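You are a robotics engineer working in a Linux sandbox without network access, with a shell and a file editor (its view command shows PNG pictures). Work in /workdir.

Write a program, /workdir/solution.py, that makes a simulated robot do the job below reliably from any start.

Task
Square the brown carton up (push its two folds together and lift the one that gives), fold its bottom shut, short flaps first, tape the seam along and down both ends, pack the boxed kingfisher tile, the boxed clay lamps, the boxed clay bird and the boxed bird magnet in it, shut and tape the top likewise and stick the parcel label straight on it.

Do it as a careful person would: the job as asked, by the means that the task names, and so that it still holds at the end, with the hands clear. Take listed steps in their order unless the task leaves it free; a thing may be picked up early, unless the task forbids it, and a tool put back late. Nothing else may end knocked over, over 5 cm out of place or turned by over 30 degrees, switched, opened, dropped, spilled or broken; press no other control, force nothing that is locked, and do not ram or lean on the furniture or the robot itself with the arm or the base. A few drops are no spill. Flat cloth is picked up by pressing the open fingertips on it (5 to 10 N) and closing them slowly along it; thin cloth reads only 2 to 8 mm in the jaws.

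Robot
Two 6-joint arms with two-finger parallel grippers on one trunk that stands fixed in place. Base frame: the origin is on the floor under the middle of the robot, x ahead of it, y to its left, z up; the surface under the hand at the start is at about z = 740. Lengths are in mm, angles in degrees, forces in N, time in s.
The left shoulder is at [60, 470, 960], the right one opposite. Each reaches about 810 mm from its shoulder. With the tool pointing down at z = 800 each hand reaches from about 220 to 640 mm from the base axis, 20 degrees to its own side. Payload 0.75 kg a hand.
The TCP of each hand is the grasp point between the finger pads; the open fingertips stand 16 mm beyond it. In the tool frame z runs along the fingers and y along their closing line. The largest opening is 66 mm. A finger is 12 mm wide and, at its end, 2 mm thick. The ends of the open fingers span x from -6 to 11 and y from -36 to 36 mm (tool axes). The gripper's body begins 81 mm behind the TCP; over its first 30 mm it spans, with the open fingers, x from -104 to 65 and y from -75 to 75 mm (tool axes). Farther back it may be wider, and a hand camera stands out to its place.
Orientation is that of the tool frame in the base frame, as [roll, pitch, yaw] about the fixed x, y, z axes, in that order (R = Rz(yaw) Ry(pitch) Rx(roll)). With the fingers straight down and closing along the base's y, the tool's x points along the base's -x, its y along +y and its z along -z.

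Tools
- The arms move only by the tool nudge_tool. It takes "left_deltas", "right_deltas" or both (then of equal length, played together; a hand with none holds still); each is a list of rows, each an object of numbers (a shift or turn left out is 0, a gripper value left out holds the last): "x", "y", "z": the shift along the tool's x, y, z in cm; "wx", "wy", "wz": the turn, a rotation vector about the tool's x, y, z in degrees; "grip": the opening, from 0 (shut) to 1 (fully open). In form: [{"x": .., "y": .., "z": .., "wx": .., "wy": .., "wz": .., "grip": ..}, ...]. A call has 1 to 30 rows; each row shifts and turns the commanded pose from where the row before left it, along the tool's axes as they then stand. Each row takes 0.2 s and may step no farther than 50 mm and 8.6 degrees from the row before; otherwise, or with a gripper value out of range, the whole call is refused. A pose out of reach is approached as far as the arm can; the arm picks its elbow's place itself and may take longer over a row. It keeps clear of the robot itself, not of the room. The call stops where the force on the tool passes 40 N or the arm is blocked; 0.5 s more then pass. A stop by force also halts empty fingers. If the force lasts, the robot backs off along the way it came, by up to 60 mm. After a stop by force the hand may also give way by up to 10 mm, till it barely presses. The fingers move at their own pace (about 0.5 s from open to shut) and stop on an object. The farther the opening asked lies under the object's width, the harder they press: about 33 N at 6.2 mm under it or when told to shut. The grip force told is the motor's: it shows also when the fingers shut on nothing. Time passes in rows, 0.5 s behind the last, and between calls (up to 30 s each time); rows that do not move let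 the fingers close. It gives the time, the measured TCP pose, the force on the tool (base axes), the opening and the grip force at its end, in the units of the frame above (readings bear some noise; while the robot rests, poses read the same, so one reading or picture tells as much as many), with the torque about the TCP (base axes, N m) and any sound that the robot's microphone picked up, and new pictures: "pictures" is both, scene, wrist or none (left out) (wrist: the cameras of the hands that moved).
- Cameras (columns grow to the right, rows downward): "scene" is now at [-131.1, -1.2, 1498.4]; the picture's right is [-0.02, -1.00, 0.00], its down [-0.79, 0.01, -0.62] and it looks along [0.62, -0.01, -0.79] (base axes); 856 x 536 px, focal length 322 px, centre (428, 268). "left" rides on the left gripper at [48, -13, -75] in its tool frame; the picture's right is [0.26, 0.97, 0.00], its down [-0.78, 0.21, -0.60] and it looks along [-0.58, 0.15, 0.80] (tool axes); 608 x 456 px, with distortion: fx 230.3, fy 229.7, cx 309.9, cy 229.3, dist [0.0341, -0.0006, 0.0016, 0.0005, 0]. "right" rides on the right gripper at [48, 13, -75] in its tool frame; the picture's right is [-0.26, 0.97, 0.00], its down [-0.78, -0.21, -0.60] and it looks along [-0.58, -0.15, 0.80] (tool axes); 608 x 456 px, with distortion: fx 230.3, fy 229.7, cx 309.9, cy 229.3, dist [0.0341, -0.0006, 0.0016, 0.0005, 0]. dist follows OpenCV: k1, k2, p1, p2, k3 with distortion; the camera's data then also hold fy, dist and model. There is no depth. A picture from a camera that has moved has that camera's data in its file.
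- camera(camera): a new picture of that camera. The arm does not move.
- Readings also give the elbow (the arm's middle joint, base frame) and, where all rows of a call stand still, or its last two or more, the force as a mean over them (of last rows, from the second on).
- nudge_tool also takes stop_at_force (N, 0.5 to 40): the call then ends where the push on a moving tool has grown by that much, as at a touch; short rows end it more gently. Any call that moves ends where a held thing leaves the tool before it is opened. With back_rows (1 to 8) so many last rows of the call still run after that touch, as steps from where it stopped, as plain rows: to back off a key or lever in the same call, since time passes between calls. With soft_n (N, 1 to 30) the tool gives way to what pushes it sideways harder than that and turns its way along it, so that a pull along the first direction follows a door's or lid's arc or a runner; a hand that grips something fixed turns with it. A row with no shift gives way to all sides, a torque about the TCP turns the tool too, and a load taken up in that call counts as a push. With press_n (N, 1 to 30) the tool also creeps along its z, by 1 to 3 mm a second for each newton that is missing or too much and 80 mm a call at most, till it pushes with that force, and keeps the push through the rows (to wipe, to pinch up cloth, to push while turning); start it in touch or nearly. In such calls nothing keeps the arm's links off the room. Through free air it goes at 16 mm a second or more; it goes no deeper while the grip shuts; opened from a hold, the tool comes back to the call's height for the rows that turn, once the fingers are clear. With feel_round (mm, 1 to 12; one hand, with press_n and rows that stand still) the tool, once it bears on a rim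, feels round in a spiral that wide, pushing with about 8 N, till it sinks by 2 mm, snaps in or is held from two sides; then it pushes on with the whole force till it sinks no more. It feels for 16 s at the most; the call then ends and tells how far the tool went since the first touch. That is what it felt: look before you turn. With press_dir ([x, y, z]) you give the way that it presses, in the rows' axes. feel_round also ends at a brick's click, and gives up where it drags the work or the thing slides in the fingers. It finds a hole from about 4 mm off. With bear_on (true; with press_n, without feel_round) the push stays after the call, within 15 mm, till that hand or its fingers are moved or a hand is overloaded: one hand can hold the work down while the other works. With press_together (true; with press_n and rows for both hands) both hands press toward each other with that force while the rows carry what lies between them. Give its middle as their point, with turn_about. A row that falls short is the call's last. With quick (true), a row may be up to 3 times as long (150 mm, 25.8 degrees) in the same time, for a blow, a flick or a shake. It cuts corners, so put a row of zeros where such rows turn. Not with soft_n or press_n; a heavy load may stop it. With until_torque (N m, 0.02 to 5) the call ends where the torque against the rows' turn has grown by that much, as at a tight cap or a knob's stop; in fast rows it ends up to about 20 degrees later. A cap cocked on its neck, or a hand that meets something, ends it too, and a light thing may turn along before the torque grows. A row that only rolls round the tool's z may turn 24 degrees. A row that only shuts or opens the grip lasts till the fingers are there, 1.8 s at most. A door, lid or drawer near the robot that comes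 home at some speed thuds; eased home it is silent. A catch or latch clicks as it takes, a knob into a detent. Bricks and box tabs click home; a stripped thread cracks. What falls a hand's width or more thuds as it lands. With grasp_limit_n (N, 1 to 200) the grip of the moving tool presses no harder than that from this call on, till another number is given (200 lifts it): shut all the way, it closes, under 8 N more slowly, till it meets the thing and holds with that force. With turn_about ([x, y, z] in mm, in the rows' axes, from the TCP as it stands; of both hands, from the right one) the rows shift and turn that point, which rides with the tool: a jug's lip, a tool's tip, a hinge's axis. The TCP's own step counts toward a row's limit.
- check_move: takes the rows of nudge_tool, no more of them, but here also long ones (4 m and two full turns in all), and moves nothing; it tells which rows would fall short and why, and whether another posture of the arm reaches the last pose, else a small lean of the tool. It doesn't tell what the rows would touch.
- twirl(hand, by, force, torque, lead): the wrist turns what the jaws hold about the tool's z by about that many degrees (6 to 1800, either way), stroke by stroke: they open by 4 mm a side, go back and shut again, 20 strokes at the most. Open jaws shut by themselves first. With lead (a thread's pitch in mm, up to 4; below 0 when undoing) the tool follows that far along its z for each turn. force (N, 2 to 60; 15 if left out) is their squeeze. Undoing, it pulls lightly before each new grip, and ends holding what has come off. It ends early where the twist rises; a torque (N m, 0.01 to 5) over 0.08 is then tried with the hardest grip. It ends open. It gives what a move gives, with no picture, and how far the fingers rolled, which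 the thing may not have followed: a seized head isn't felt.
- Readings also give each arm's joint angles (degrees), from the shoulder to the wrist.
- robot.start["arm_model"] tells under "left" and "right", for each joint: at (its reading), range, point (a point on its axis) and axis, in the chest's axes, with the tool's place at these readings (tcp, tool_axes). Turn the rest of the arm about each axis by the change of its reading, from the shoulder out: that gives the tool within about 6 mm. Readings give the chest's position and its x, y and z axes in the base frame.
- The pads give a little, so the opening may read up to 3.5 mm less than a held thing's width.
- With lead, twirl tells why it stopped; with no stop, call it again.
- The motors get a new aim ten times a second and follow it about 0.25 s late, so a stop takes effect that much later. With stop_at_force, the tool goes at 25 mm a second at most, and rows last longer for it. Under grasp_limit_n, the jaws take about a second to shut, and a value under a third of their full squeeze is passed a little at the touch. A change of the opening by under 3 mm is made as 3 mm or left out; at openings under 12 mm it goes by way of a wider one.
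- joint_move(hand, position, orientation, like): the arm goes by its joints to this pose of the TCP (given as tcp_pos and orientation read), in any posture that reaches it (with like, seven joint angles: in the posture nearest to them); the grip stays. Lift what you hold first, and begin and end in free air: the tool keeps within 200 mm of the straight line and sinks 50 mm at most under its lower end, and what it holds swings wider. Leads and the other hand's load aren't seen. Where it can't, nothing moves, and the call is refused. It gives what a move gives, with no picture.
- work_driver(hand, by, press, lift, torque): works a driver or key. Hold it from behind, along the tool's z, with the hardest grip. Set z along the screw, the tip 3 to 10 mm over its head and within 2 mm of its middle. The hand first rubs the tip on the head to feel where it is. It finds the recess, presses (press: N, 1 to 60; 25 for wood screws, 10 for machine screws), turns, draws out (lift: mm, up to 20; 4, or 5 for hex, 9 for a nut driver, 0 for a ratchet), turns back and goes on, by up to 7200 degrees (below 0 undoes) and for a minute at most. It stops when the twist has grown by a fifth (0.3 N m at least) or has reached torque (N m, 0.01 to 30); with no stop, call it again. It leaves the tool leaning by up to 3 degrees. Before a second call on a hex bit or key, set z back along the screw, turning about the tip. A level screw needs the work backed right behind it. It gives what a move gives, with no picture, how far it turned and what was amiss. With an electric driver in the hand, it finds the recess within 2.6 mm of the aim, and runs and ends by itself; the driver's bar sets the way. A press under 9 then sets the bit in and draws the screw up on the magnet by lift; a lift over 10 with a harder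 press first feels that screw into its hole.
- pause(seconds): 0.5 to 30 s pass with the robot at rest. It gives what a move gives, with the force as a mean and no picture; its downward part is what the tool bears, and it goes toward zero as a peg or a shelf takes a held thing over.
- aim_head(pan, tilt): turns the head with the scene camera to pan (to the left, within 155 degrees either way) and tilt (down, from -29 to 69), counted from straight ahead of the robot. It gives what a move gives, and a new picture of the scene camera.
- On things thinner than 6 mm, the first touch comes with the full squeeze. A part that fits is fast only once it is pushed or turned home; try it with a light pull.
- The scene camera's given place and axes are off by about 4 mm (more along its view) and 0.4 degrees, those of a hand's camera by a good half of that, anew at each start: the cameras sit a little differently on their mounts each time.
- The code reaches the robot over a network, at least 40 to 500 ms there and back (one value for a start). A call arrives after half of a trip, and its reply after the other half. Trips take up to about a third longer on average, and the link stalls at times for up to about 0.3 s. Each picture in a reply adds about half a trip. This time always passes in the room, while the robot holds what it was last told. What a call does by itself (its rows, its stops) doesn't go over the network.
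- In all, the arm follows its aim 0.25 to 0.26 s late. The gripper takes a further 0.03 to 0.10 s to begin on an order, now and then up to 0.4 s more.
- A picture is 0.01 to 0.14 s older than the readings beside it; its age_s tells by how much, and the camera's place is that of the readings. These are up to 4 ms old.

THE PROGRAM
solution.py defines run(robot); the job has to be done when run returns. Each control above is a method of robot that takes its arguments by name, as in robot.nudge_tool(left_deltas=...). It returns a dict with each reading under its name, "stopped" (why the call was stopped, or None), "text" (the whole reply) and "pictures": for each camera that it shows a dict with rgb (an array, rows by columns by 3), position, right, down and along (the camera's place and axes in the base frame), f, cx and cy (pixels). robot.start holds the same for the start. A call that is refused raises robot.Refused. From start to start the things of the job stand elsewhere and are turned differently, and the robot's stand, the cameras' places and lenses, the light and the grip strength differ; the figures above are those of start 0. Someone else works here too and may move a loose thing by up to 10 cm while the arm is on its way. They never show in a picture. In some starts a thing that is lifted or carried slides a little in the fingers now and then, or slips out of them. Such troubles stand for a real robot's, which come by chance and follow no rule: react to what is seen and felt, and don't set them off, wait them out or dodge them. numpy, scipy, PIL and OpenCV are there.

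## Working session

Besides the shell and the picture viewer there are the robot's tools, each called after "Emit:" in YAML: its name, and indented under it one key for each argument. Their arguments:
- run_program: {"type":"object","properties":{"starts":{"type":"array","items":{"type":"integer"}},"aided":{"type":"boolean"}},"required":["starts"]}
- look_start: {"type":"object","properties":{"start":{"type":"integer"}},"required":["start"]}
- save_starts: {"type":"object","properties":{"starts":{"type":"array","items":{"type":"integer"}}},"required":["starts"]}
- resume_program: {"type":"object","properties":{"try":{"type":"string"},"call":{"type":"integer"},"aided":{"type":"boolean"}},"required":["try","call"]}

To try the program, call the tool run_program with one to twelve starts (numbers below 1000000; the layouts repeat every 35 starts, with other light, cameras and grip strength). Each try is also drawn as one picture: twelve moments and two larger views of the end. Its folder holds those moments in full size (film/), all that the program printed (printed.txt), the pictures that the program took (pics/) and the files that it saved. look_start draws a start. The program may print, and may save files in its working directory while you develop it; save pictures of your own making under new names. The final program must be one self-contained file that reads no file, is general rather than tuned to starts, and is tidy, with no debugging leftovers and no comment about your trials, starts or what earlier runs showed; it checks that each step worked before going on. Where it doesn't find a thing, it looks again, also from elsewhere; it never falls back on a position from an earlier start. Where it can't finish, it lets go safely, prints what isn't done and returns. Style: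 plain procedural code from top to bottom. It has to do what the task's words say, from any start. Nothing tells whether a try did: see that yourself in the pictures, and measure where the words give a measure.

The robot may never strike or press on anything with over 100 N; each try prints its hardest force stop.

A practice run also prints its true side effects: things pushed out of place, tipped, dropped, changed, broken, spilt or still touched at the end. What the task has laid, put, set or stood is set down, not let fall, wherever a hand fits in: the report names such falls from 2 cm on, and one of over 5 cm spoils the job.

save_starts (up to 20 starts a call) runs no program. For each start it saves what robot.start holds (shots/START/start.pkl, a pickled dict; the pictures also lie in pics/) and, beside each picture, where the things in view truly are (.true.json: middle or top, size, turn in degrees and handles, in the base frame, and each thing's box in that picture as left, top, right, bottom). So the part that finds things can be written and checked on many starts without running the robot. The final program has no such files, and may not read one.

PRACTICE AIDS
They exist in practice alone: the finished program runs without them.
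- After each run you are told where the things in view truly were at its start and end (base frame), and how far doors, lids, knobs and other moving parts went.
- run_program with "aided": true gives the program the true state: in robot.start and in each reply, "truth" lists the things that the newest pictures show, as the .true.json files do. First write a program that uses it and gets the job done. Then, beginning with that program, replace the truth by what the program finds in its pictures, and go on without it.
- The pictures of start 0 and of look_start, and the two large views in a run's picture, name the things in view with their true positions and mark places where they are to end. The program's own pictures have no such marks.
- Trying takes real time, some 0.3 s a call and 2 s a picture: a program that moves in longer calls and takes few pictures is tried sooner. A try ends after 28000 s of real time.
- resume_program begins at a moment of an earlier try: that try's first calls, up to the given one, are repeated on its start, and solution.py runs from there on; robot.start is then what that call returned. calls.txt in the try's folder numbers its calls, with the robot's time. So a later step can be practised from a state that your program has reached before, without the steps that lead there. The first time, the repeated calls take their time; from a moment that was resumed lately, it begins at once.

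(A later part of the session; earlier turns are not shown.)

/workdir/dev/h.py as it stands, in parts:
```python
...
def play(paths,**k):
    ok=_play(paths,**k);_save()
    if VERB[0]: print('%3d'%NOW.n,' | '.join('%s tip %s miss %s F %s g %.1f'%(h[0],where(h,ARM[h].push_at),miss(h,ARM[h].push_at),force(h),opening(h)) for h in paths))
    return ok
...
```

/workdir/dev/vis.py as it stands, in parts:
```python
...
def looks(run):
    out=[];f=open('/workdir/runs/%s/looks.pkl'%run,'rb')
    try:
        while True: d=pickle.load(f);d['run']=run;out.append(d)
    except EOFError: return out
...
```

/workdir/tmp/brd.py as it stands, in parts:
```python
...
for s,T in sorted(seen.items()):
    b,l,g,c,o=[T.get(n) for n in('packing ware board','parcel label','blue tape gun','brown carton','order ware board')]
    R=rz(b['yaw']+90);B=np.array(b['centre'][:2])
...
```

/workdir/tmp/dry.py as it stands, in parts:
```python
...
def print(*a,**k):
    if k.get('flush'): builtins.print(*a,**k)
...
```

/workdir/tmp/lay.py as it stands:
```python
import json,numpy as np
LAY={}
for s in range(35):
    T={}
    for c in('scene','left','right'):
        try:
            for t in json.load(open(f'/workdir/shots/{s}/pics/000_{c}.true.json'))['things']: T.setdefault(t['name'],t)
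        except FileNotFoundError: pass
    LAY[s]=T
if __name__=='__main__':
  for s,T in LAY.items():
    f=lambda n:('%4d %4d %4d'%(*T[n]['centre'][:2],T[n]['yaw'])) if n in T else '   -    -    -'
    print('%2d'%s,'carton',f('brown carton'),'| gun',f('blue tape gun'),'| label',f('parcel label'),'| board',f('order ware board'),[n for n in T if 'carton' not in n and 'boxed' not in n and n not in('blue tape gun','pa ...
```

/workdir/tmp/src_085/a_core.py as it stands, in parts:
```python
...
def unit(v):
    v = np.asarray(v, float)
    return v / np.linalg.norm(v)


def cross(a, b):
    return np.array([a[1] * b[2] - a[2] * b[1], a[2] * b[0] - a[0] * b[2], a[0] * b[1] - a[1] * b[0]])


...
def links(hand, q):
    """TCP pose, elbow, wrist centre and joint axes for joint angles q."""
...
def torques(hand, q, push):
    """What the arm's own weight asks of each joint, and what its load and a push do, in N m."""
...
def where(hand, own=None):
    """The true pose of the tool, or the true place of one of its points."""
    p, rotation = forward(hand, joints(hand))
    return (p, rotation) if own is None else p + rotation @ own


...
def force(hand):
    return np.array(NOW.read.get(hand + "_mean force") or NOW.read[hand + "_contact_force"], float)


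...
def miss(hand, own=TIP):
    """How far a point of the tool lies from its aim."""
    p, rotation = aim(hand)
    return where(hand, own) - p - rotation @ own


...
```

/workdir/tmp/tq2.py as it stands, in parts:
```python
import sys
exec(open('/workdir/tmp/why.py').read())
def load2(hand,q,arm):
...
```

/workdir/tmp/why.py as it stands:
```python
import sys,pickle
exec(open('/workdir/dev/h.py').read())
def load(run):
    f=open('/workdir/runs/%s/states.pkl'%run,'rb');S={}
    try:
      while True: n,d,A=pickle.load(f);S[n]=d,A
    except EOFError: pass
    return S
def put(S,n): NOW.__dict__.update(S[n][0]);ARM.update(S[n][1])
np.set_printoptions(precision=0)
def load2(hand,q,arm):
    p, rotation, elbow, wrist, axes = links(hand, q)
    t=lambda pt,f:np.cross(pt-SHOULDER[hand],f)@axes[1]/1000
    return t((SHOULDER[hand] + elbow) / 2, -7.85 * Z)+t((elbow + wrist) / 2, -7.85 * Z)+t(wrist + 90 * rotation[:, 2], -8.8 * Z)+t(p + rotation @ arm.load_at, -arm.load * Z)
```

```bash
cd /workdir && awk '$1>=100 && $1<=215' runs/085_start94/log.txt | cut -c1-170 | head -50; echo; awk '$1>=495 && $1<=640' runs/085_start115/log.txt | cut -c1-150 | grep -v "moved \[[ -]*[0-2] [ -]*[0-2]\]" | head -30
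```

```text
102 find_sleeve sleeve sh89 w 0.56 (0.35) at [429 100] -97 moved [-1  0] 1 carton err [ 1.4 -0.8] 0.9 tilt 0
116 find_stood bottom up sh86 w 0.63 (0.39) at [412  21] -83 moved [1 0] 2 carton err [ 4.  -7.1] 0.0 tilt 90
116 == CK stand t 202.3
120 find_carton bottom up sh86 w 0.59 (0.35) at [412  21] -83 moved [0 0] -0 carton err [ 4.  -7.1] -0.4 tilt 90
128 find_carton bottom up sh87 w 0.63 (0.42) at [414  21] -84 moved [2 0] -0 carton err [ 4.9 -2.7] 0.1 tilt 90
128    flaps [87.  88.5  0.   0. ] lB=88 lW=88 rB=86
132 find_carton bottom up sh87 w 0.59 (0.38) at [412  20] -84 moved [0 0] 1 carton err [ 3.4 -3.7] 0.5 tilt 90
141 find_carton bottom up sh90 w 0.62 (0.42) at [411  22] -81 moved [-1  2] 2 carton err [ 2.7 -2.4] 0.6 tilt 90
141    flaps [87.  88.5 52.5 52.5] bB=53 fB=52 lB=88 lW=89 rB=88
141 == CK foldB t 276.5
146 find_carton bottom up sh90 w 0.62 (0.41) at [411  21] -82 moved [ 0 -1] -0 carton err [ 2.2 -2.9] -0.1 tilt 90
156 find_carton bottom up sh90 w 0.48 (0.27) at [390 -25] -40 moved [ 4 -4] -1 carton err [ 8.7 -0.1] -0.6 tilt 94
156 clasp push -1.0 drift 5.3
160 find_carton bottom up sh90 w 0.51 (0.29) at [391 -24] -40 moved [1 1] -1 carton err [9.7 0.9] -1.3 tilt 94
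165 find_carton bottom up sh90 w 0.50 (0.29) at [391 -26] -39 moved [ 0 -2] 1 carton err [ 9.7 -1.1] 0.1 tilt 94
172 find_gun   w 0.71 (0.49) at [ 416 -225] 0 moved [0 0] 0 pe gun err [0.1 0.1] 0.2 tilt 0
177 MISHAP a move was stopped: stopped in row 9 (right hand): the held thing left the tool; the commanded pose is now the measured one
185 find_fallen_gun   w 0.58 (0.45) at [ 406 -237] 9 moved [-10 -12] 9 pe gun err [ 0.1 -0.4] 1.0 tilt 0
189 find_carton_anew bottom up sh90 w 0.46 (0.24) at [391 -27] -39 moved [ 0 -1] -0 carton err [ 8.1 -0.9] -1.0 tilt 94
189    flaps [90.  90.  49.5 52.5] bB=53 fB=53 lB=88 lW=88 rB=88
193 find_carton bottom up sh90 w 0.50 (0.27) at [391 -27] -40 moved [0 0] -1 carton err [ 8.1 -0.9] -1.5 tilt 94
200 find_gun   w 0.73 (0.52) at [ 406 -236] 9 moved [0 0] -0 pe gun err [0.1 0.1] 0.6 tilt 0
204 MISHAP a move was stopped: stopped in row 8 (right hand): the held thing left the tool; the commanded pose is now the measured one
212 find_fallen_gun   w 0.59 (0.45) at [ 400 -242] 11 moved [-5 -5] 3 pe gun err [-0.1 -1.2] 0.1 tilt 0

504    flaps [87. 87. 48. 54.] bT=49 fT=49 lB=90 lT=88 lW=88 rB=90 rT=88
504 == CK foldT t 920.6
519 find_carton upright sh90 w 0.69 (0.49) at [327  37] -53 moved [-13 -23] -22 carton err [ 2.6 -3.4] 0.5 tilt 90
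519 clasp push -5.1 drift 0.4
540 find_carton upright sh90 w 0.66 (0.46) at [326  36] -49 moved [-14 -24] -18 carton err [ 1.3 -3.7] 1.4 tilt 90
540 clasp push -6.7 drift 0.5
544 find_carton upright sh90 w 0.70 (0.50) at [325  39] -51 moved [-2  3] -2 carton err [-0.2 -0.7] -0.5 tilt 90
558 find_carton upright sh90 w 0.69 (0.48) at [324  38] -49 moved [-16 -22] -18 carton err [ 0.4 -2.6] 0.4 tilt 90
558 clasp push -8.0 drift -2.3
577 find_carton upright sh90 w 0.70 (0.50) at [330  42] -45 moved [-10 -18] -14 carton err [ 0.3 -1.2] 0.4 tilt 90
577 clasp push -8.0 drift 0.2
581 find_carton upright sh90 w 0.58 (0.39) at [332  39] -45 moved [ 2 -3] -0 carton err [ 2.3 -4.2] 0.1 tilt 90
595 find_carton upright sh90 w 0.67 (0.46) at [333  39] -45 moved [ -7 -20] -15 carton err [ 1.3 -2.2] -0.1 tilt 90
595 clasp push -8.0 drift 4.3
599 MISHAP the carton could not be moved
607    flaps [87.  87.  48.  49.5] bT=49 fT=49 lT=88 lW=88 rB=90 rT=88
624 find_carton upright sh90 w 0.67 (0.46) at [334  39] -44 moved [ -6 -20] -14 carton err [ 1.3 -1.3] -0.4 tilt 90
624 clasp push -5.6 drift 5.2
```

```bash
cd /workdir && cat > tmp/cl.py <<'E'
exec(open('/workdir/tmp/why.py').read())
S=load(sys.argv[1])
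for n in range(int(sys.argv[2]),int(sys.argv[3])+1):
    if n not in S: continue
    put(S,n);T=NOW.T.get('brown carton')
    print(n,*['%s tip %s miss %s F %s'%(h[0],where(h,TIP),miss(h),force(h)) for h in HANDS],'|',T and (np.round(T['centre']),T['yaw'],T['n']))
E
python tmp/cl.py 085_start100 476 486;python tmp/cl.py 085_start100 498 506; python tmp/cl.py 085_start115 529 540
```

```text
476 l tip [358. 203. 860.] miss [-1.  1. -2.] F [ 0. -0.  1.] r tip [ 349. -107.  860.] miss [-0. -2. -2.] F [-1. -1.  2.] | (array([432.,  46., 792.]), -93.0, 476)
477 l tip [359. 204. 859.] miss [-1.  1. -2.] F [ 2. -1.  1.] r tip [ 351. -105.  861.] miss [-1. -1. -1.] F [-2. -3.  1.] | (array([432.,  46., 792.]), -93.0, 477)
478 l tip [358. 172. 799.] miss [-2.  0. -2.] F [-3.  3.  1.] r tip [353. -74. 801.] miss [ 0. -1. -1.] F [-1. -3.  2.] | (array([432.,  46., 792.]), -93.0, 478)
479 l tip [359. 162. 800.] miss [-0.  3. -2.] F [-5. 14.  5.] r tip [354. -63. 802.] miss [ 1. -4.  0.] F [ -6. -17.   8.] | (array([433.,  46., 792.]), -93.0, 479)
480 l tip [360. 163. 800.] miss [ 1.  4. -2.] F [-3.  8.  4.] r tip [355. -62. 802.] miss [ 1. -3.  0.] F [-3. -8.  5.] | (array([434.,  46., 792.]), -93.0, 480)
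481 l tip [360. 163. 800.] miss [ 1.  4. -2.] F [-3.  8.  4.] r tip [355. -62. 802.] miss [ 2. -3.  0.] F [-3. -8.  6.] | (array([434.,  46., 792.]), -93.0, 481)
482 l tip [242. 127. 799.] miss [-4.  8. -3.] F [-10.  21.  13.] r tip [444.   2. 802.] miss [10. -9. -0.] F [-5. -9.  3.] | (array([380.,  90., 792.]), -50.0, 482)
483 l tip [229. 129. 802.] miss [ 0. -1. -0.] F [ 1. -4. -2.] r tip [451.  -0. 801.] miss [-1. -1. -1.] F [-5. -3.  2.] | (array([378.,  90., 792.]), -50.0, 483)
484 l tip [229. 129. 802.] miss [ 0. -1. -0.] F [ 1. -4. -3.] r tip [451.  -0. 801.] miss [-1. -1. -1.] F [-5. -3.  2.] | (array([378.,  90., 792.]), -50.0, 484)
485 l tip [229. 129. 802.] miss [ 0. -1. -0.] F [ 1. -4. -3.] r tip [451.  -0. 801.] miss [-1. -1. -1.] F [-5. -3.  2.] | (array([378.,  90., 792.]), -50.0, 485)
486 l tip [229. 129. 802.] miss [ 0. -1. -0.] F [ 1. -4. -3.] r tip [451.  -0. 801.] miss [-1. -1. -1.] F [-5. -3.  2.] | (array([378.,  90., 792.]), -50.0, 486)
498 l tip [217. 159. 859.] miss [-2.  1. -2.] F [-0.  1.  1.] r tip [418. -76. 860.] miss [-2. -1. -2.] F [-1. -1.  2.] | (array([378.,  90., 792.]), -50.0, 498)
499 l tip [217. 159. 859.] miss [-1.  3. -2.] F [-0.  4. -0.] r tip [421. -74. 861.] miss [-0.  0. -1.] F [-4. -2.  1.] | (array([378.,  90., 792.]), -50.0, 499)
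500 l tip [237. 135. 800.] miss [-2.  3. -2.] F [-1.  4.  1.] r tip [401. -51. 802.] miss [ 0.  0. -0.] F [1. 1. 1.] | (array([378.,  90., 792.]), -50.0, 500)
501 l tip [246. 124. 801.] miss [-2.  2. -1.] F [-8. 14.  7.] r tip [394. -44. 801.] miss [ 2. -3. -1.] F [ 2. -8.  4.] | (array([378.,  91., 792.]), -50.0, 501)
502 l tip [246. 124. 801.] miss [-2.  2. -1.] F [-9. 11.  9.] r tip [395. -43. 801.] miss [ 3. -2. -0.] F [-1. -4.  1.] | (array([378.,  90., 792.]), -50.0, 502)
503 l tip [246. 124. 801.] miss [-2.  1. -1.] F [-8.  9.  9.] r tip [395. -43. 801.] miss [ 4. -2. -1.] F [ 0. -3.  2.] | (array([378.,  90., 792.]), -50.0, 503)
504 l tip [239. 125. 800.] miss [-7.  5. -2.] F [-11.  18.  10.] r tip [444.   3. 801.] miss [ 9. -7. -1.] F [-3. -8.  2.] | (array([380.,  93., 792.]), -47.0, 504)
505 l tip [230. 129. 802.] miss [ 1. -1.  0.] F [ 1. -5. -2.] r tip [452.   1. 802.] miss [0. 0. 0.] F [-6. -4.  1.] | (array([379.,  93., 792.]), -47.0, 505)
506 l tip [230. 129. 802.] miss [ 1. -1.  0.] F [ 1. -5. -2.] r tip [452.   1. 802.] miss [0. 0. 0.] F [-5. -4.  1.] | (array([379.,  93., 792.]), -47.0, 506)
529 l tip [233. 165. 859.] miss [-0.  3. -3.] F [0. 1. 2.] r tip [419. -87. 860.] miss [ 1. -3. -2.] F [-1. -0.  0.] | (array([386.,  87., 792.]), -53.0, 529)
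530 l tip [233. 165. 859.] miss [-0.  3. -3.] F [0. 1. 2.] r tip [419. -87. 860.] miss [ 1. -3. -2.] F [-1. -0.  0.] | (array([386.,  87., 792.]), -53.0, 530)
531 l tip [234. 166. 860.] miss [-1.  3. -2.] F [ 1. -4. -1.] r tip [419. -88. 859.] miss [ 2. -4. -3.] F [ 3.  2. -2.] | (array([386.,  87., 792.]), -53.0, 531)
532 l tip [255. 139. 800.] miss [ 2.  1. -2.] F [-2.  3.  2.] r tip [399. -61. 804.] miss [-0. -3.  3.] F [1. 0. 2.] | (array([386.,  87., 792.]), -53.0, 532)
533 l tip [261. 130. 802.] miss [-1.  3. -0.] F [-9. 14.  7.] r tip [393. -54. 803.] miss [ 3. -6.  1.] F [ -1. -11.   4.] | (array([387.,  88., 792.]), -53.0, 533)
534 l tip [262. 130. 800.] miss [ 0.  3. -1.] F [-2.  3.  3.] r tip [395. -54. 802.] miss [ 4. -6.  1.] F [-4. -3.  1.] | (array([388.,  87., 792.]), -53.0, 534)
535 l tip [262. 131. 800.] miss [ 0.  3. -2.] F [-2.  2.  3.] r tip [396. -55. 802.] miss [ 6. -7.  1.] F [-3. -2.  1.] | (array([388.,  87., 792.]), -53.0, 535)
536 l tip [239. 125. 798.] miss [-8. 10. -4.] F [-7. 20. 10.] r tip [449. -11. 801.] miss [ 15. -16.  -1.] F [-7. -6.  1.] | (array([385.,  89., 792.]), -51.0, 536)
537 l tip [230. 125. 800.] miss [ 1.  0. -2.] F [ 1. -4. -2.] r tip [451. -10. 801.] miss [ 0. -5. -1.] F [-7. -6.  0.] | (array([384.,  89., 792.]), -50.0, 537)
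538 l tip [230. 125. 800.] miss [ 1.  0. -2.] F [ 1. -4. -1.] r tip [451. -10. 801.] miss [ 0. -5. -1.] F [-8. -7.  1.] | (array([384.,  89., 792.]), -50.0, 538)
539 l tip [230. 125. 800.] miss [ 1.  0. -2.] F [ 1. -4. -1.] r tip [451. -10. 801.] miss [ 0. -5. -1.] F [-8. -7.  1.] | (array([384.,  89., 792.]), -50.0, 539)
540 l tip [230. 125. 800.] miss [ 1.  0. -2.] F [ 1. -4. -1.] r tip [451. -10. 801.] miss [ 0. -5. -1.] F [-8. -7.  1.] | (array([384.,  89., 792.]), -50.0, 540)
```

```bash
cd /workdir && for r in runs/081_* runs/085_*; do echo -n "$(basename $r): "; awk '/CK foldT/{f=1} f&&/clasp push/{print prev, $3, $4} {prev=$0} /find_gun/{if(f)exit}' $r/log.txt | sed 's/find_carton upright sh90 w [0-9.]* ([0-9.]*)//; s/carton err.*tilt 90//' | head -4 | tr '\n' '|'; echo; done; python - <<'E'
import pickle
d=pickle.load(open('/workdir/runs/085_start100/looks.pkl','rb'))
for n,t in d['truth'].items(): print(n,{k:v for k,v in t.items() if k not in('box','n','name')})
E
```

```text
081_start100: 
081_start102: 
081_start103: 
081_start110: 468  at [387  -4] -36 moved [ 2 -4] 0  push 3.7|
081_start117: 518  at [387  -4] -47 moved [ 1 -4] -11  push -2.6|540  at [389   0] -43 moved [4 0] -7  push -1.3|558  at [389   1] -39 moved [3 1] -3  push -0.1|
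081_start75: 455  at [387  -1] -35 moved [ 2 -1] 1  push 3.3|
081_start87: 493  at [387  -2] -37 moved [ 1 -2] -1  push 1.5|
081_start94: 588  at [387  -6] -44 moved [ 2 -6] -8  push -2.4|606  at [387  -6] -44 moved [ 1 -6] -8  push -4.6|624  at [388  -7] -44 moved [ 2 -8] -8  push -4.4|
085_start100: 486  at [319  41] -48 moved [-20 -24] -18  push -2.0|508  at [323  41] -47 moved [-17 -24] -16  push -0.9|526  at [324  43] -45 moved [-16 -22] -15  push -0.9|544  at [324  44] -45 moved [-16 -21] -15  push -0.8|
085_start102: 476  at [389 -29] -40 moved [ 3 -4] -1  push -0.4|
085_start103: 495  at [388 -28] -40 moved [ 2 -3] -1  push 1.0|
085_start107: 546  at [336  44] -47 moved [ -5 -14] -17  push -2.5|567  at [337  44] -42 moved [ -4 -14] -12  push -2.1|585  at [338  45] -40 moved [ -2 -12] -10  push -1.6|
085_start115: 519  at [327  37] -53 moved [-13 -23] -22  push -5.1|540  at [326  36] -49 moved [-14 -24] -18  push -6.7|558  at [324  38] -49 moved [-16 -22] -18  push -8.0|577  at [330  42] -45 moved [-10 -18] -14  push -8.0|
085_start121: 494  at [387 -23] -41 moved [2 2] -2  push 3.9|
085_start126: 509  at [390 -29] -52 moved [ 4 -4] -13  push -3.8|531  at [392 -28] -50 moved [ 6 -3] -11  push -3.0|549  at [392 -26] -48 moved [ 6 -2] -9  push -2.3|
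085_start94: 
brown carton {'centre': [466.0, 204.0, 742.0], 'size': [210.0, 101.0, 4.0], 'yaw': -97.0, 'tilt': 0, 'foot_top_z': [740.0, 743.0]}
boxed kingfisher tile {'centre': [390.0, 388.0, 765.0], 'size': [85.0, 54.0, 26.0], 'yaw': 34.0, 'tilt': 0, 'foot_top_z': [752.0, 778.0]}
brown carton inside {'top': [421.0, 210.0, 818.0], 'size': [198.0, 138.0], 'yaw': -97.0}
boxed clay lamps {'centre': [608.0, 396.0, 767.0], 'size': [96.0, 50.0, 30.0], 'yaw': 79.0, 'tilt': 0, 'foot_top_z': [752.0, 782.0]}
boxed clay bird {'centre': [591.0, 508.0, 770.0], 'size': [62.0, 42.0, 36.0], 'yaw': -9.0, 'tilt': 0, 'foot_top_z': [752.0, 788.0]}
boxed bird magnet {'centre': [490.0, 583.0, 763.0], 'size': [58.0, 46.0, 22.0], 'yaw': -17.0, 'tilt': 0, 'foot_top_z': [752.0, 774.0]}
parcel label {'centre': [482.0, -274.0, 827.0], 'size': [76.0, 114.0, 0.0], 'yaw': -93.0, 'tilt': 0, 'foot_top_z': [826.0, 828.0]}
brown carton back bottom flap {'centre': [359.0, 67.0, 751.0], 'handles': [[325.0, 37.0, 751.0]], 'moves': 'turns', 'axis': [-0.13, -0.99, 0.0], 'pivot': [397.0, 62.0, 751.0], 'now': 0.0, 'shut_open': [90.0, 0.0]}
brown carton back wall {'centre': [447.0, 55.0, 751.0], 'moves': 'turns', 'axis': [-0.99, 0.13, 0.0], 'pivot': [434.0, -49.0, 749.0], 'now': 178.0, 'shut_open': [90.0, 0.0]}
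brown carton left bottom flap {'centre': [385.0, 245.0, 748.0], 'handles': [[353.0, 225.0, 749.0]], 'moves': 'turns', 'axis': [-0.13, -0.99, 0.03], 'pivot': [423.0, 240.0, 748.0], 'now': 0.0, 'shut_open': [90.0, 0.0]}
brown carton front bottom flap {'centre': [378.0, 215.0, 742.0], 'handles': [[352.0, 253.0, 742.0]], 'moves': 'turns', 'axis': [0.13, 0.99, 0.0], 'pivot': [415.0, 210.0, 742.0], 'now': 0.0, 'shut_open': [90.0, 0.0]}
brown carton left wall {'centre': [469.0, 234.0, 748.0], 'moves': 'turns', 'axis': [-0.99, 0.13, 0.0], 'pivot': [460.0, 160.0, 749.0], 'now': 2.0, 'shut_open': [90.0, 0.0]}
order ware board {'centre': [463.0, 478.0, 746.0], 'size': [270.0, 320.0, 12.0], 'yaw': -88.0, 'tilt': 0, 'foot_top_z': [740.0, 752.0]}
brown carton back top flap {'centre': [535.0, 44.0, 751.0], 'handles': [[565.0, 40.0, 751.0]], 'moves': 'turns', 'axis': [0.13, 0.99, 0.0], 'pivot': [497.0, 49.0, 751.0], 'now': 0.0, 'shut_open': [90.0, 0.0]}
blue tape gun {'centre': [483.0, -141.0, 781.0], 'size': [307.0, 125.0, 58.0], 'yaw': -3.0, 'tilt': 0, 'foot_top_z': [752.0, 810.0], 'handles': [[389.0, -153.0, 781.0]]}
brown carton left top flap {'centre': [554.0, 223.0, 748.0], 'handles': [[583.0, 220.0, 748.0]], 'moves': 'turns', 'axis': [0.13, 0.99, -0.03], 'pivot': [516.0, 228.0, 748.0], 'now': 0.0, 'shut_open': [90.0, 0.0]}
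label feeder {'centre': [508.0, -275.0, 789.0], 'size': [120.0, 118.0, 75.0], 'yaw': -93.0, 'tilt': 0, 'foot_top_z': [752.0, 827.0]}
packing ware board {'centre': [481.0, -208.0, 746.0], 'size': [270.0, 320.0, 12.0], 'yaw': -93.0, 'tilt': 0, 'foot_top_z': [740.0, 752.0]}
brown carton front top flap {'centre': [554.0, 193.0, 742.0], 'handles': [[583.0, 189.0, 742.0]], 'moves': 'turns', 'axis': [-0.13, -0.99, 0.0], 'pivot': [516.0, 198.0, 742.0], 'now': 0.0, 'shut_open': [90.0, 0.0]}
brown carton right bottom flap {'centre': [359.0, 36.0, 744.0], 'handles': [[332.0, 64.0, 744.0]], 'moves': 'turns', 'axis': [0.13, 0.99, -0.03], 'pivot': [397.0, 31.0, 744.0], 'now': -0.0, 'shut_open': [90.0, 0.0]}
brown carton right wall {'centre': [443.0, 25.0, 744.0], 'moves': 'turns', 'axis': [-0.99, 0.13, 0.0], 'pivot': [453.0, 100.0, 743.0], 'now': 2.0, 'shut_open': [90.0, 0.0]}
yellow kingfisher t-shirt {'centre': [773.0, 549.0, 772.0], 'corners': [[672.0, 600.0, 744.0], [820.0, 432.0, 748.0], [872.0, 505.0, 742.0], [702.0, 649.0, 744.0]], 'top_z': 851.0, 'own_corners': [[694.0, 545.0, 741.0], [766.0, 553.0, 741.0], [822.0, 451.0, 741.0], [718.0, 626.0, 741.0]], 'lies_open': 0.2, 'neck': [857.0, 527.0, 745.0]}
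```

```bash
cd /workdir && cat > tmp/cmp.py <<'E'
exec(open('/workdir/tmp/why.py').read())
import re
np.set_printoptions(precision=2,suppress=True)
def comp(hand,d):
    q=ARM[hand].q;p,R,el,wr,ax=links(hand,q);piv=np.array([SHOULDER[hand]]*2+[el]+[wr]*3)
    lev=np.cross(p+R@ARM[hand].push_at-piv,d);t=(lev*ax).sum(1)/1000
    w,o=torques(hand,q,0*Z);fr=(FRICTION+FRICTION_PER_LOAD*np.abs(w+o))
    return (np.radians(GIVE)*t*t).sum()*1000, (np.radians(fr)*np.abs(t)).sum()*1000
for run in sys.argv[1:]:
    S=load(run)
    for l in open('/workdir/runs/%s/log.txt'%run):
        if 'clasp push' in l:
            n=int(l.split()[0]);c=[k for k in range(n-14,n-3) if k in S and np.linalg.norm(S[k][1]['left'].push)>0.01]
            out=[]
            for k in c[:3]:
                put(S,k);e=unit((aim('right')[0]-aim('left')[0])*[1,1,0]);out.append('%.1f/%.1f F%.0f,%.0f'%(ARM['left'].push@e,(miss('left')-miss('right'))@e,-force('left')@e,force('right')@e))
            print(run[4:],n,NOW.box.stance[:6],len(NOW.packed),'c %.2f fr %.1f'%comp('left',e),'c %.2f fr %.1f'%comp('right',e),out,l.split()[-3:])
E
python tmp/cmp.py 085_start102 085_start121 085_start126
```

```text
start102 128 bottom 0 c 1.00 fr 3.7 c 1.23 fr 3.7 ['3.0/-5.3 F11,11', '0.4/-5.3 F7,9', '0.3/-4.9 F7,8'] ['0.8', 'drift', '1.2']
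start102 245 bottom 0 c 0.81 fr 4.3 c 2.33 fr 2.9 ['3.0/-6.0 F12,10', '-0.5/-6.1 F7,5', '-0.5/-6.0 F6,4'] ['-0.4', 'drift', '-1.0']
start102 267 bottom 0 c 0.89 fr 2.9 c 0.91 fr 4.0 ['3.0/-1.4 F6,8', '8.4/-1.0 F13,15', '8.9/-0.9 F15,16'] ['9.0', 'drift', '-3.0']
start102 286 on its 0 c 0.92 fr 3.3 c 1.04 fr 4.5 ['3.0/-1.8 F6,8', '8.0/-1.2 F11,14', '8.7/-1.1 F13,16'] ['8.8', 'drift', '0.5']
start102 304 uprigh 0 c 0.81 fr 3.0 c 0.89 fr 4.4 ['3.0/-1.4 F6,7', '4.9/-0.9 F10,12', '5.4/-0.9 F13,13'] ['5.4', 'drift', '0.5']
start102 476 uprigh 4 c 1.15 fr 4.2 c 1.02 fr 5.2 ['3.0/-5.9 F12,15', '-0.2/-6.2 F8,8', '-0.6/-6.0 F9,10'] ['-0.4', 'drift', '4.8']
start102 590 uprigh 4 c 0.87 fr 5.7 c 2.27 fr 3.1 ['3.0/-6.9 F15,9', '-1.4/-7.3 F7,4', '-1.9/-7.3 F4,3'] ['-1.9', 'drift', '-1.0']
start121 141 bottom 0 c 0.99 fr 3.7 c 1.15 fr 3.8 ['3.0/-1.3 F10,10', '5.0/-1.2 F11,11', '5.2/-1.2 F12,13'] ['5.1', 'drift', '0.9']
start121 252 bottom 0 c 0.80 fr 4.3 c 2.36 fr 2.9 ['3.0/-2.7 F11,8', '3.4/-2.7 F11,8', '3.4/-2.8 F10,10'] ['3.3', 'drift', '-3.0']
start121 274 bottom 0 c 0.96 fr 3.4 c 0.93 fr 3.7 ['3.0/0.9 F5,5', '11.0/2.0 F14,15', '12.4/2.2 F17,17'] ['12.5', 'drift', '-3.0']
start121 293 on its 0 c 0.97 fr 3.8 c 1.06 fr 4.3 ['3.0/0.9 F4,6', '11.0/1.6 F15,15', '11.8/1.7 F16,18'] ['12.0', 'drift', '-2.5']
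start121 311 uprigh 0 c 0.84 fr 3.5 c 0.88 fr 4.1 ['3.0/1.1 F6,7', '7.7/1.6 F13,13', '8.4/1.7 F15,14'] ['8.5', 'drift', '-1.0']
start121 494 uprigh 4 c 1.05 fr 4.3 c 1.06 fr 5.1 ['3.0/-2.2 F9,11', '3.9/-2.3 F10,12', '3.8/-2.3 F11,14'] ['3.9', 'drift', '-0.1']
start121 611 uprigh 4 c 0.86 fr 5.6 c 2.20 fr 3.3 ['3.0/-1.2 F9,5', '5.1/-1.3 F12,8', '5.1/-1.4 F12,8'] ['5.0', 'drift', '-0.5']
start126 144 bottom 0 c 1.45 fr 3.3 c 1.24 fr 4.0 ['3.0/-7.3 F10,11', '-1.9/-7.7 F4,5', '-2.4/-7.8 F5,5'] ['-2.5', 'drift', '4.4']
start126 162 bottom 0 c 0.72 fr 4.4 c 2.33 fr 2.5 ['3.0/-7.9 F14,9', '-2.6/-8.1 F7,4', '-2.9/-8.2 F6,3'] ['-2.9', 'drift', '3.9']
start126 273 bottom 0 c 0.74 fr 4.4 c 2.35 fr 2.6 ['3.0/-8.1 F14,11', '-2.8/-8.5 F4,2', '-3.3/-8.8 F5,3'] ['-3.6', 'drift', '-4.5']
start126 295 bottom 0 c 0.83 fr 3.4 c 1.12 fr 3.6 ['3.0/-4.4 F8,8', '4.9/-4.3 F11,12', '5.0/-4.4 F12,12'] ['5.0', 'drift', '-4.0']
start126 314 on its 0 c 1.00 fr 3.4 c 1.05 fr 4.2 ['3.0/-4.3 F9,10', '5.0/-4.5 F12,11', '4.8/-4.3 F14,12'] ['5.1', 'drift', '0.0']
start126 332 uprigh 0 c 0.84 fr 3.5 c 0.94 fr 4.1 ['3.0/-3.5 F8,8', '2.5/-3.4 F10,10', '2.6/-3.1 F10,11'] ['2.9', 'drift', '-3.0']
start126 509 uprigh 4 c 1.18 fr 4.1 c 1.04 fr 5.2 ['3.0/-8.3 F13,17', '-2.9/-9.2 F6,6', '-4.0/-9.0 F6,7'] ['-3.8', 'drift', '5.9']
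start126 531 uprigh 4 c 0.85 fr 5.7 c 2.05 fr 2.0 ['3.0/-8.2 F19,11', '-2.9/-8.2 F6,4', '-2.9/-8.2 F6,3'] ['-3.0', 'drift', '6.9']
start126 549 uprigh 4 c 0.85 fr 5.8 c 2.13 fr 2.3 ['3.0/-7.3 F17,9', '-1.9/-7.8 F7,2', '-2.5/-7.7 F4,2'] ['-2.3', 'drift', '5.6']
start126 663 uprigh 4 c 0.85 fr 5.7 c 2.37 fr 2.6 ['3.0/-6.5 F15,8', '-0.9/-6.6 F6,4', '-1.1/-6.7 F4,3'] ['-1.2', 'drift', '-1.0']
```

```bash
cd /workdir && cat tmp/tp.py; grep -n "MISHAP" runs/085_start100/log.txt runs/085_start115/log.txt runs/085_start107/log.txt | cut -c1-220; grep -h "leans" runs/085_start100/log.txt runs/085_start115/log.txt runs/085_start107/log.txt | tr '\n' '|'
```

```text
# trace of tape passes in the carton's frame: roller aim / believed / TRUE (relative to true carton), true lean, force, carton shift
import sys,pickle
exec(open('/workdir/dev/h.py').read())
f=open('/workdir/runs/%s/states.pkl'%sys.argv[1],'rb');S={}
try:
  while True: n,d,A=pickle.load(f);S[n]=d,A
except EOFError: pass
np.set_printoptions(precision=0);c0=None;a,b=map(int,sys.argv[2:4]);last=None
for n in sorted(S):
    NOW.__dict__.update(S[n][0]);ARM.update(S[n][1])
    if not a<=n<=b or ARM['right'].load<3: continue
    top,e,m=lid();M=np.array([-e,m,Z]);r=M@(where('right',ARM['right'].push_at)-top);A=M@(aim('right')[0]+aim('right')[1]@ARM['right'].push_at-top)
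    if np.abs(r).max()>175 or last is not None and np.abs(r-last).max()<.3: continue
    last=r;t=NOW.T['brown carton'];g=NOW.T['blue tape gun'];s=''
    mm=rot_z(t['yaw']+90)@X;c=min((np.array(t['centre'])+k*mm*WIDE for k in(1,-1)),key=lambda x:np.linalg.norm((x-top)[:2]));c[2]=top[2]
    ee=rot_z(NOW.box.az+wrap(t['yaw']-NOW.box.az,180))@X;N=np.array([-ee,cross(Z,ee),Z])
    if g['n']==n:
        G=N@(np.array(g['centre'])-c);H=N@(np.array(g['handles'][0])-np.array(g['centre']));h=complex(H[0],H[2])/complex(17,90);h/=abs(h);k=h*complex(50.5,-141.5)
        s+=' T %s l%.0f'%(G+[k.real,-H[1]*1.5,k.imag],-np.degrees(np.angle(h)))
    c0=c if c0 is None else c0
    if np.abs(c-c0).max()>2: s+=' C %s %.0f'%((M@(c-c0))[:2],wrap(t['yaw']-NOW.box.az,90))
    print((str(n)+' aim %s is %s F %s g%.0f'%(A[[0,2]],r,M@force('right'),opening('right')*10)+s).replace('.','').replace('  ',' '))
runs/085_start100/log.txt:124:566 MISHAP the carton could not be moved
runs/085_start100/log.txt:157:726 MISHAP a move was stopped: stopped in row 9 (right hand): the arm was blocked; the commanded pose is now the measured one
runs/085_start115/log.txt:132:599 MISHAP the carton could not be moved
runs/085_start115/log.txt:171:780 MISHAP a move was stopped: stopped in row 10 (right hand): the arm was blocked; the commanded pose is now the measured one
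runs/085_start107/log.txt:89:416 MISHAP a move was stopped: stopped in row 7 (left hand): the held thing left the tool; the commanded pose is now the measured one
167 leans -62 -66 -70|199 leans 78 78 71|686 leans -50 -50 -54|714 leans 45 45 45|208 leans -66 -68 -70|238 leans 58 56 55|720 leans -50 -50 -52|732 leans -50|742 leans -54|768 leans 45 45 45|899 leans -50 -56 -62|929 leans 65 63 57|205 leans -62 -66 -70|239 leans 78 78 71|626 leans -50 -50 -52|653 leans 55 55 53|
```

```bash
cd /workdir && python tmp/tp.py 085_start100 712 727; python tmp/tp.py 085_start115 766 781; cat tmp/tq2.py; cat tmp/gplace.py
```

```text
712 aim [124 18] is [127 -1 15] F [-5 -4 -3] g218 T [128 -3 12] l27
715 aim [131 -8] is [132 -2 -13] F [-5 -5 -3] g218 T [134 -2 -15] l43
716 aim [131 -8] is [130  0 -7] F [ 1 0 -6] g218 T [132 -0 -10] l44
717 aim [131 -8] is [129 -3 -10] F [ 5 6 -6] g218 T [132 -2 -13] l44
718 aim [131 -8] is [132 -1 -9] F [ 1 -1 -7] g218 T [135 -2 -12] l43
719 aim [120 -8] is [116  2 -12] F [ 9 6 -7] g219 T [120  3 -16] l43
720 aim [121 -7] is [108  4 -13] F [ 8 5 -7] g226 T [121  4 -23] l39
721 aim [121 -18] is [105  5 -18] F [ 4 0 -2] g228 T [119  4 -29] l38
722 aim [121 -34] is [105  8 -19] F [ 1 -3 3] g228 T [121  3 -31] l40
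723 aim [121 -34] is [106  9 -19] F [ 3 -1 3] g228 T [121  3 -31] l40
724 aim [123 -44] is [124 -0 -42] F [-5 -5 -2] g225 T [137 -3 -52] l39
725 aim [129 -48] is [131 -3 -52] F [ 5 5 -7] g225 T [146 -4 -55] l15
726 aim [156 -72] is [156 -16 -72] F [-5 -4 -4] g222 T [164 -7 -77] l21
727 aim [156 -72] is [157 -15 -72] F [-4 -4 -3] g222 T [167 -7 -76] l20
766 aim [124 18] is [128 -1 17] F [-6 -5 -3] g218 T [139 -5 13] l25
769 aim [131 -8] is [133 -1 -12] F [-6 -5 -3] g218 T [128 -5 -12] l44
770 aim [131 -8] is [131  0 -8] F [ 3 3 -6] g218 T [125 -4 -8] l45
771 aim [131 -8] is [128 -3 -11] F [ 6 6 -7] g218 T [121 -5 -11] l46
772 aim [131 -8] is [132 -1 -9] F [ 4 3 -8] g218 T [127 -5 -9] l45
773 aim [121 -8] is [114  4 -9] F [ 9 6 -7] g228 T [120  0 -18] l41
774 aim [121  2] is [106  4 -4] F [ 4 -0 -7] g236 T [122  0 -18] l38
775 aim [121 -8] is [105  6 -7] F [ 4 -1 -2] g236 T [120  3 -21] l37
776 aim [121 -26] is [105  8 -15] F [ 1 -3 2] g238 T [122  0 -31] l38
777 aim [121 -24] is [105  7 -15] F [ 8 6 -3] g238 T [120  1 -31] l39
778 aim [123 -44] is [126 -0 -41] F [-6 -5 -2] g226 T [130 -0 -49] l41
779 aim [129 -48] is [135 -1 -48] F [ 5 6 -6] g226 T [142 -1 -52] l16
780 aim [157 -67] is [157 -16 -67] F [-2 -3 -3] g228 T [165 -14 -73] l19
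781 aim [157 -67] is [158 -16 -67] F [-2 -2 -3] g226 T [162 -15 -72] l19
import sys
exec(open('/workdir/tmp/why.py').read())
def load2(hand,q,arm):
    p, rotation, elbow, wrist, axes = links(hand, q)
    t=lambda pt,f:np.cross(pt-SHOULDER[hand],f)@axes[1]/1000
    return t((SHOULDER[hand] + elbow) / 2, -7.85 * Z)+t((elbow + wrist) / 2, -7.85 * Z)+t(wrist + 90 * rotation[:, 2], -8.8 * Z)+t(p + rotation @ arm.load_at, -arm.load * Z)
for run in sys.argv[1:]:
    S=load(run);out=[];prev=None
    for n in sorted(S):
        put(S,n);a=ARM['right'];q=joints('right')
        if prev is not None and a.load>3 and (q[1]<prev[1]-3 or a.q[1]<q[1]-2 or 'blocked' in str(NOW.read.get('stopped'))) and load2('right',prev,a)>10.9: out.append('%d:G%.1f dq%.0f lag%.1f'%(n,load2('right',prev,a),q[1]-prev[1],q[1]-a.q[1]))
        prev=q
    print(run,*out[-7:],sep=' | ')
import sys;sys.path.insert(0,'/workdir/tmp')
from lay import LAY
import glob
for f in sorted(glob.glob('/workdir/src/*.py')): exec(compile(open(f).read(),f,'exec'))
def G(pose):
    Q=[q for q in inverse('right',pose)]
    if not Q: return 99
    q=Q[0];p, rotation, elbow, wrist, axes = links('right', q);arm=ARM['right'];t=lambda pt,f:cross(pt-SHOULDER['right'],f)@axes[1]/1000
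    return t((SHOULDER['right'] + elbow) / 2, -7.85 * Z)+t((elbow + wrist) / 2, -7.85 * Z)+t(wrist + 90 * rotation[:, 2], -8.8 * Z)+t(p + rotation @ arm.load_at, -3.8 * Z)
for h in HANDS: ARM[h]=SimpleNamespace(holds='gun',load=3.8)
axes=rot_y(0)@np.diag([1,-1,-1.]);grip_gun(axes,-axes@np.array([-36,-17,-3.]))
rows=[]
for s,T in LAY.items():
    if 'brown carton' not in T or s>=35: continue
    t=T['brown carton'];NOW.origin=np.array(t['centre'][:2]);t=T['parcel label'];NOW.board=np.array(t['centre'])+rot_z(t['yaw']+90)@Y*201,rot_z(t['yaw']+90)
    place,az=tape_place();o=[]
    w=LONG+13.75
    for st in('upright','bottom up'):
      for d in(0,-4):
        NOW.box=carton_state(place,az+d,st);top=lid()[0];high = max(45, PLATFORM[1] + 93 - top[2])
        l2=min(78, 10.6 + np.degrees(np.arccos((high + 44) / 182.6)))
        o.append('%.1f %.1f %.1f/%.1f %.1f'%(G(rolling(-w,-8,-44)),G(rolling(-w,-8,-50)),G(rolling(-w,-8,-62)),G(rolling(w,-44,l2)),G(rolling(w+40,-40,30))))
    rows.append((NOW.origin[1],s,NOW.origin[0],place.round(),round(az),o))
for r in sorted(rows)[::2]: print(*r[:5],*r[5],sep=' | ')
```

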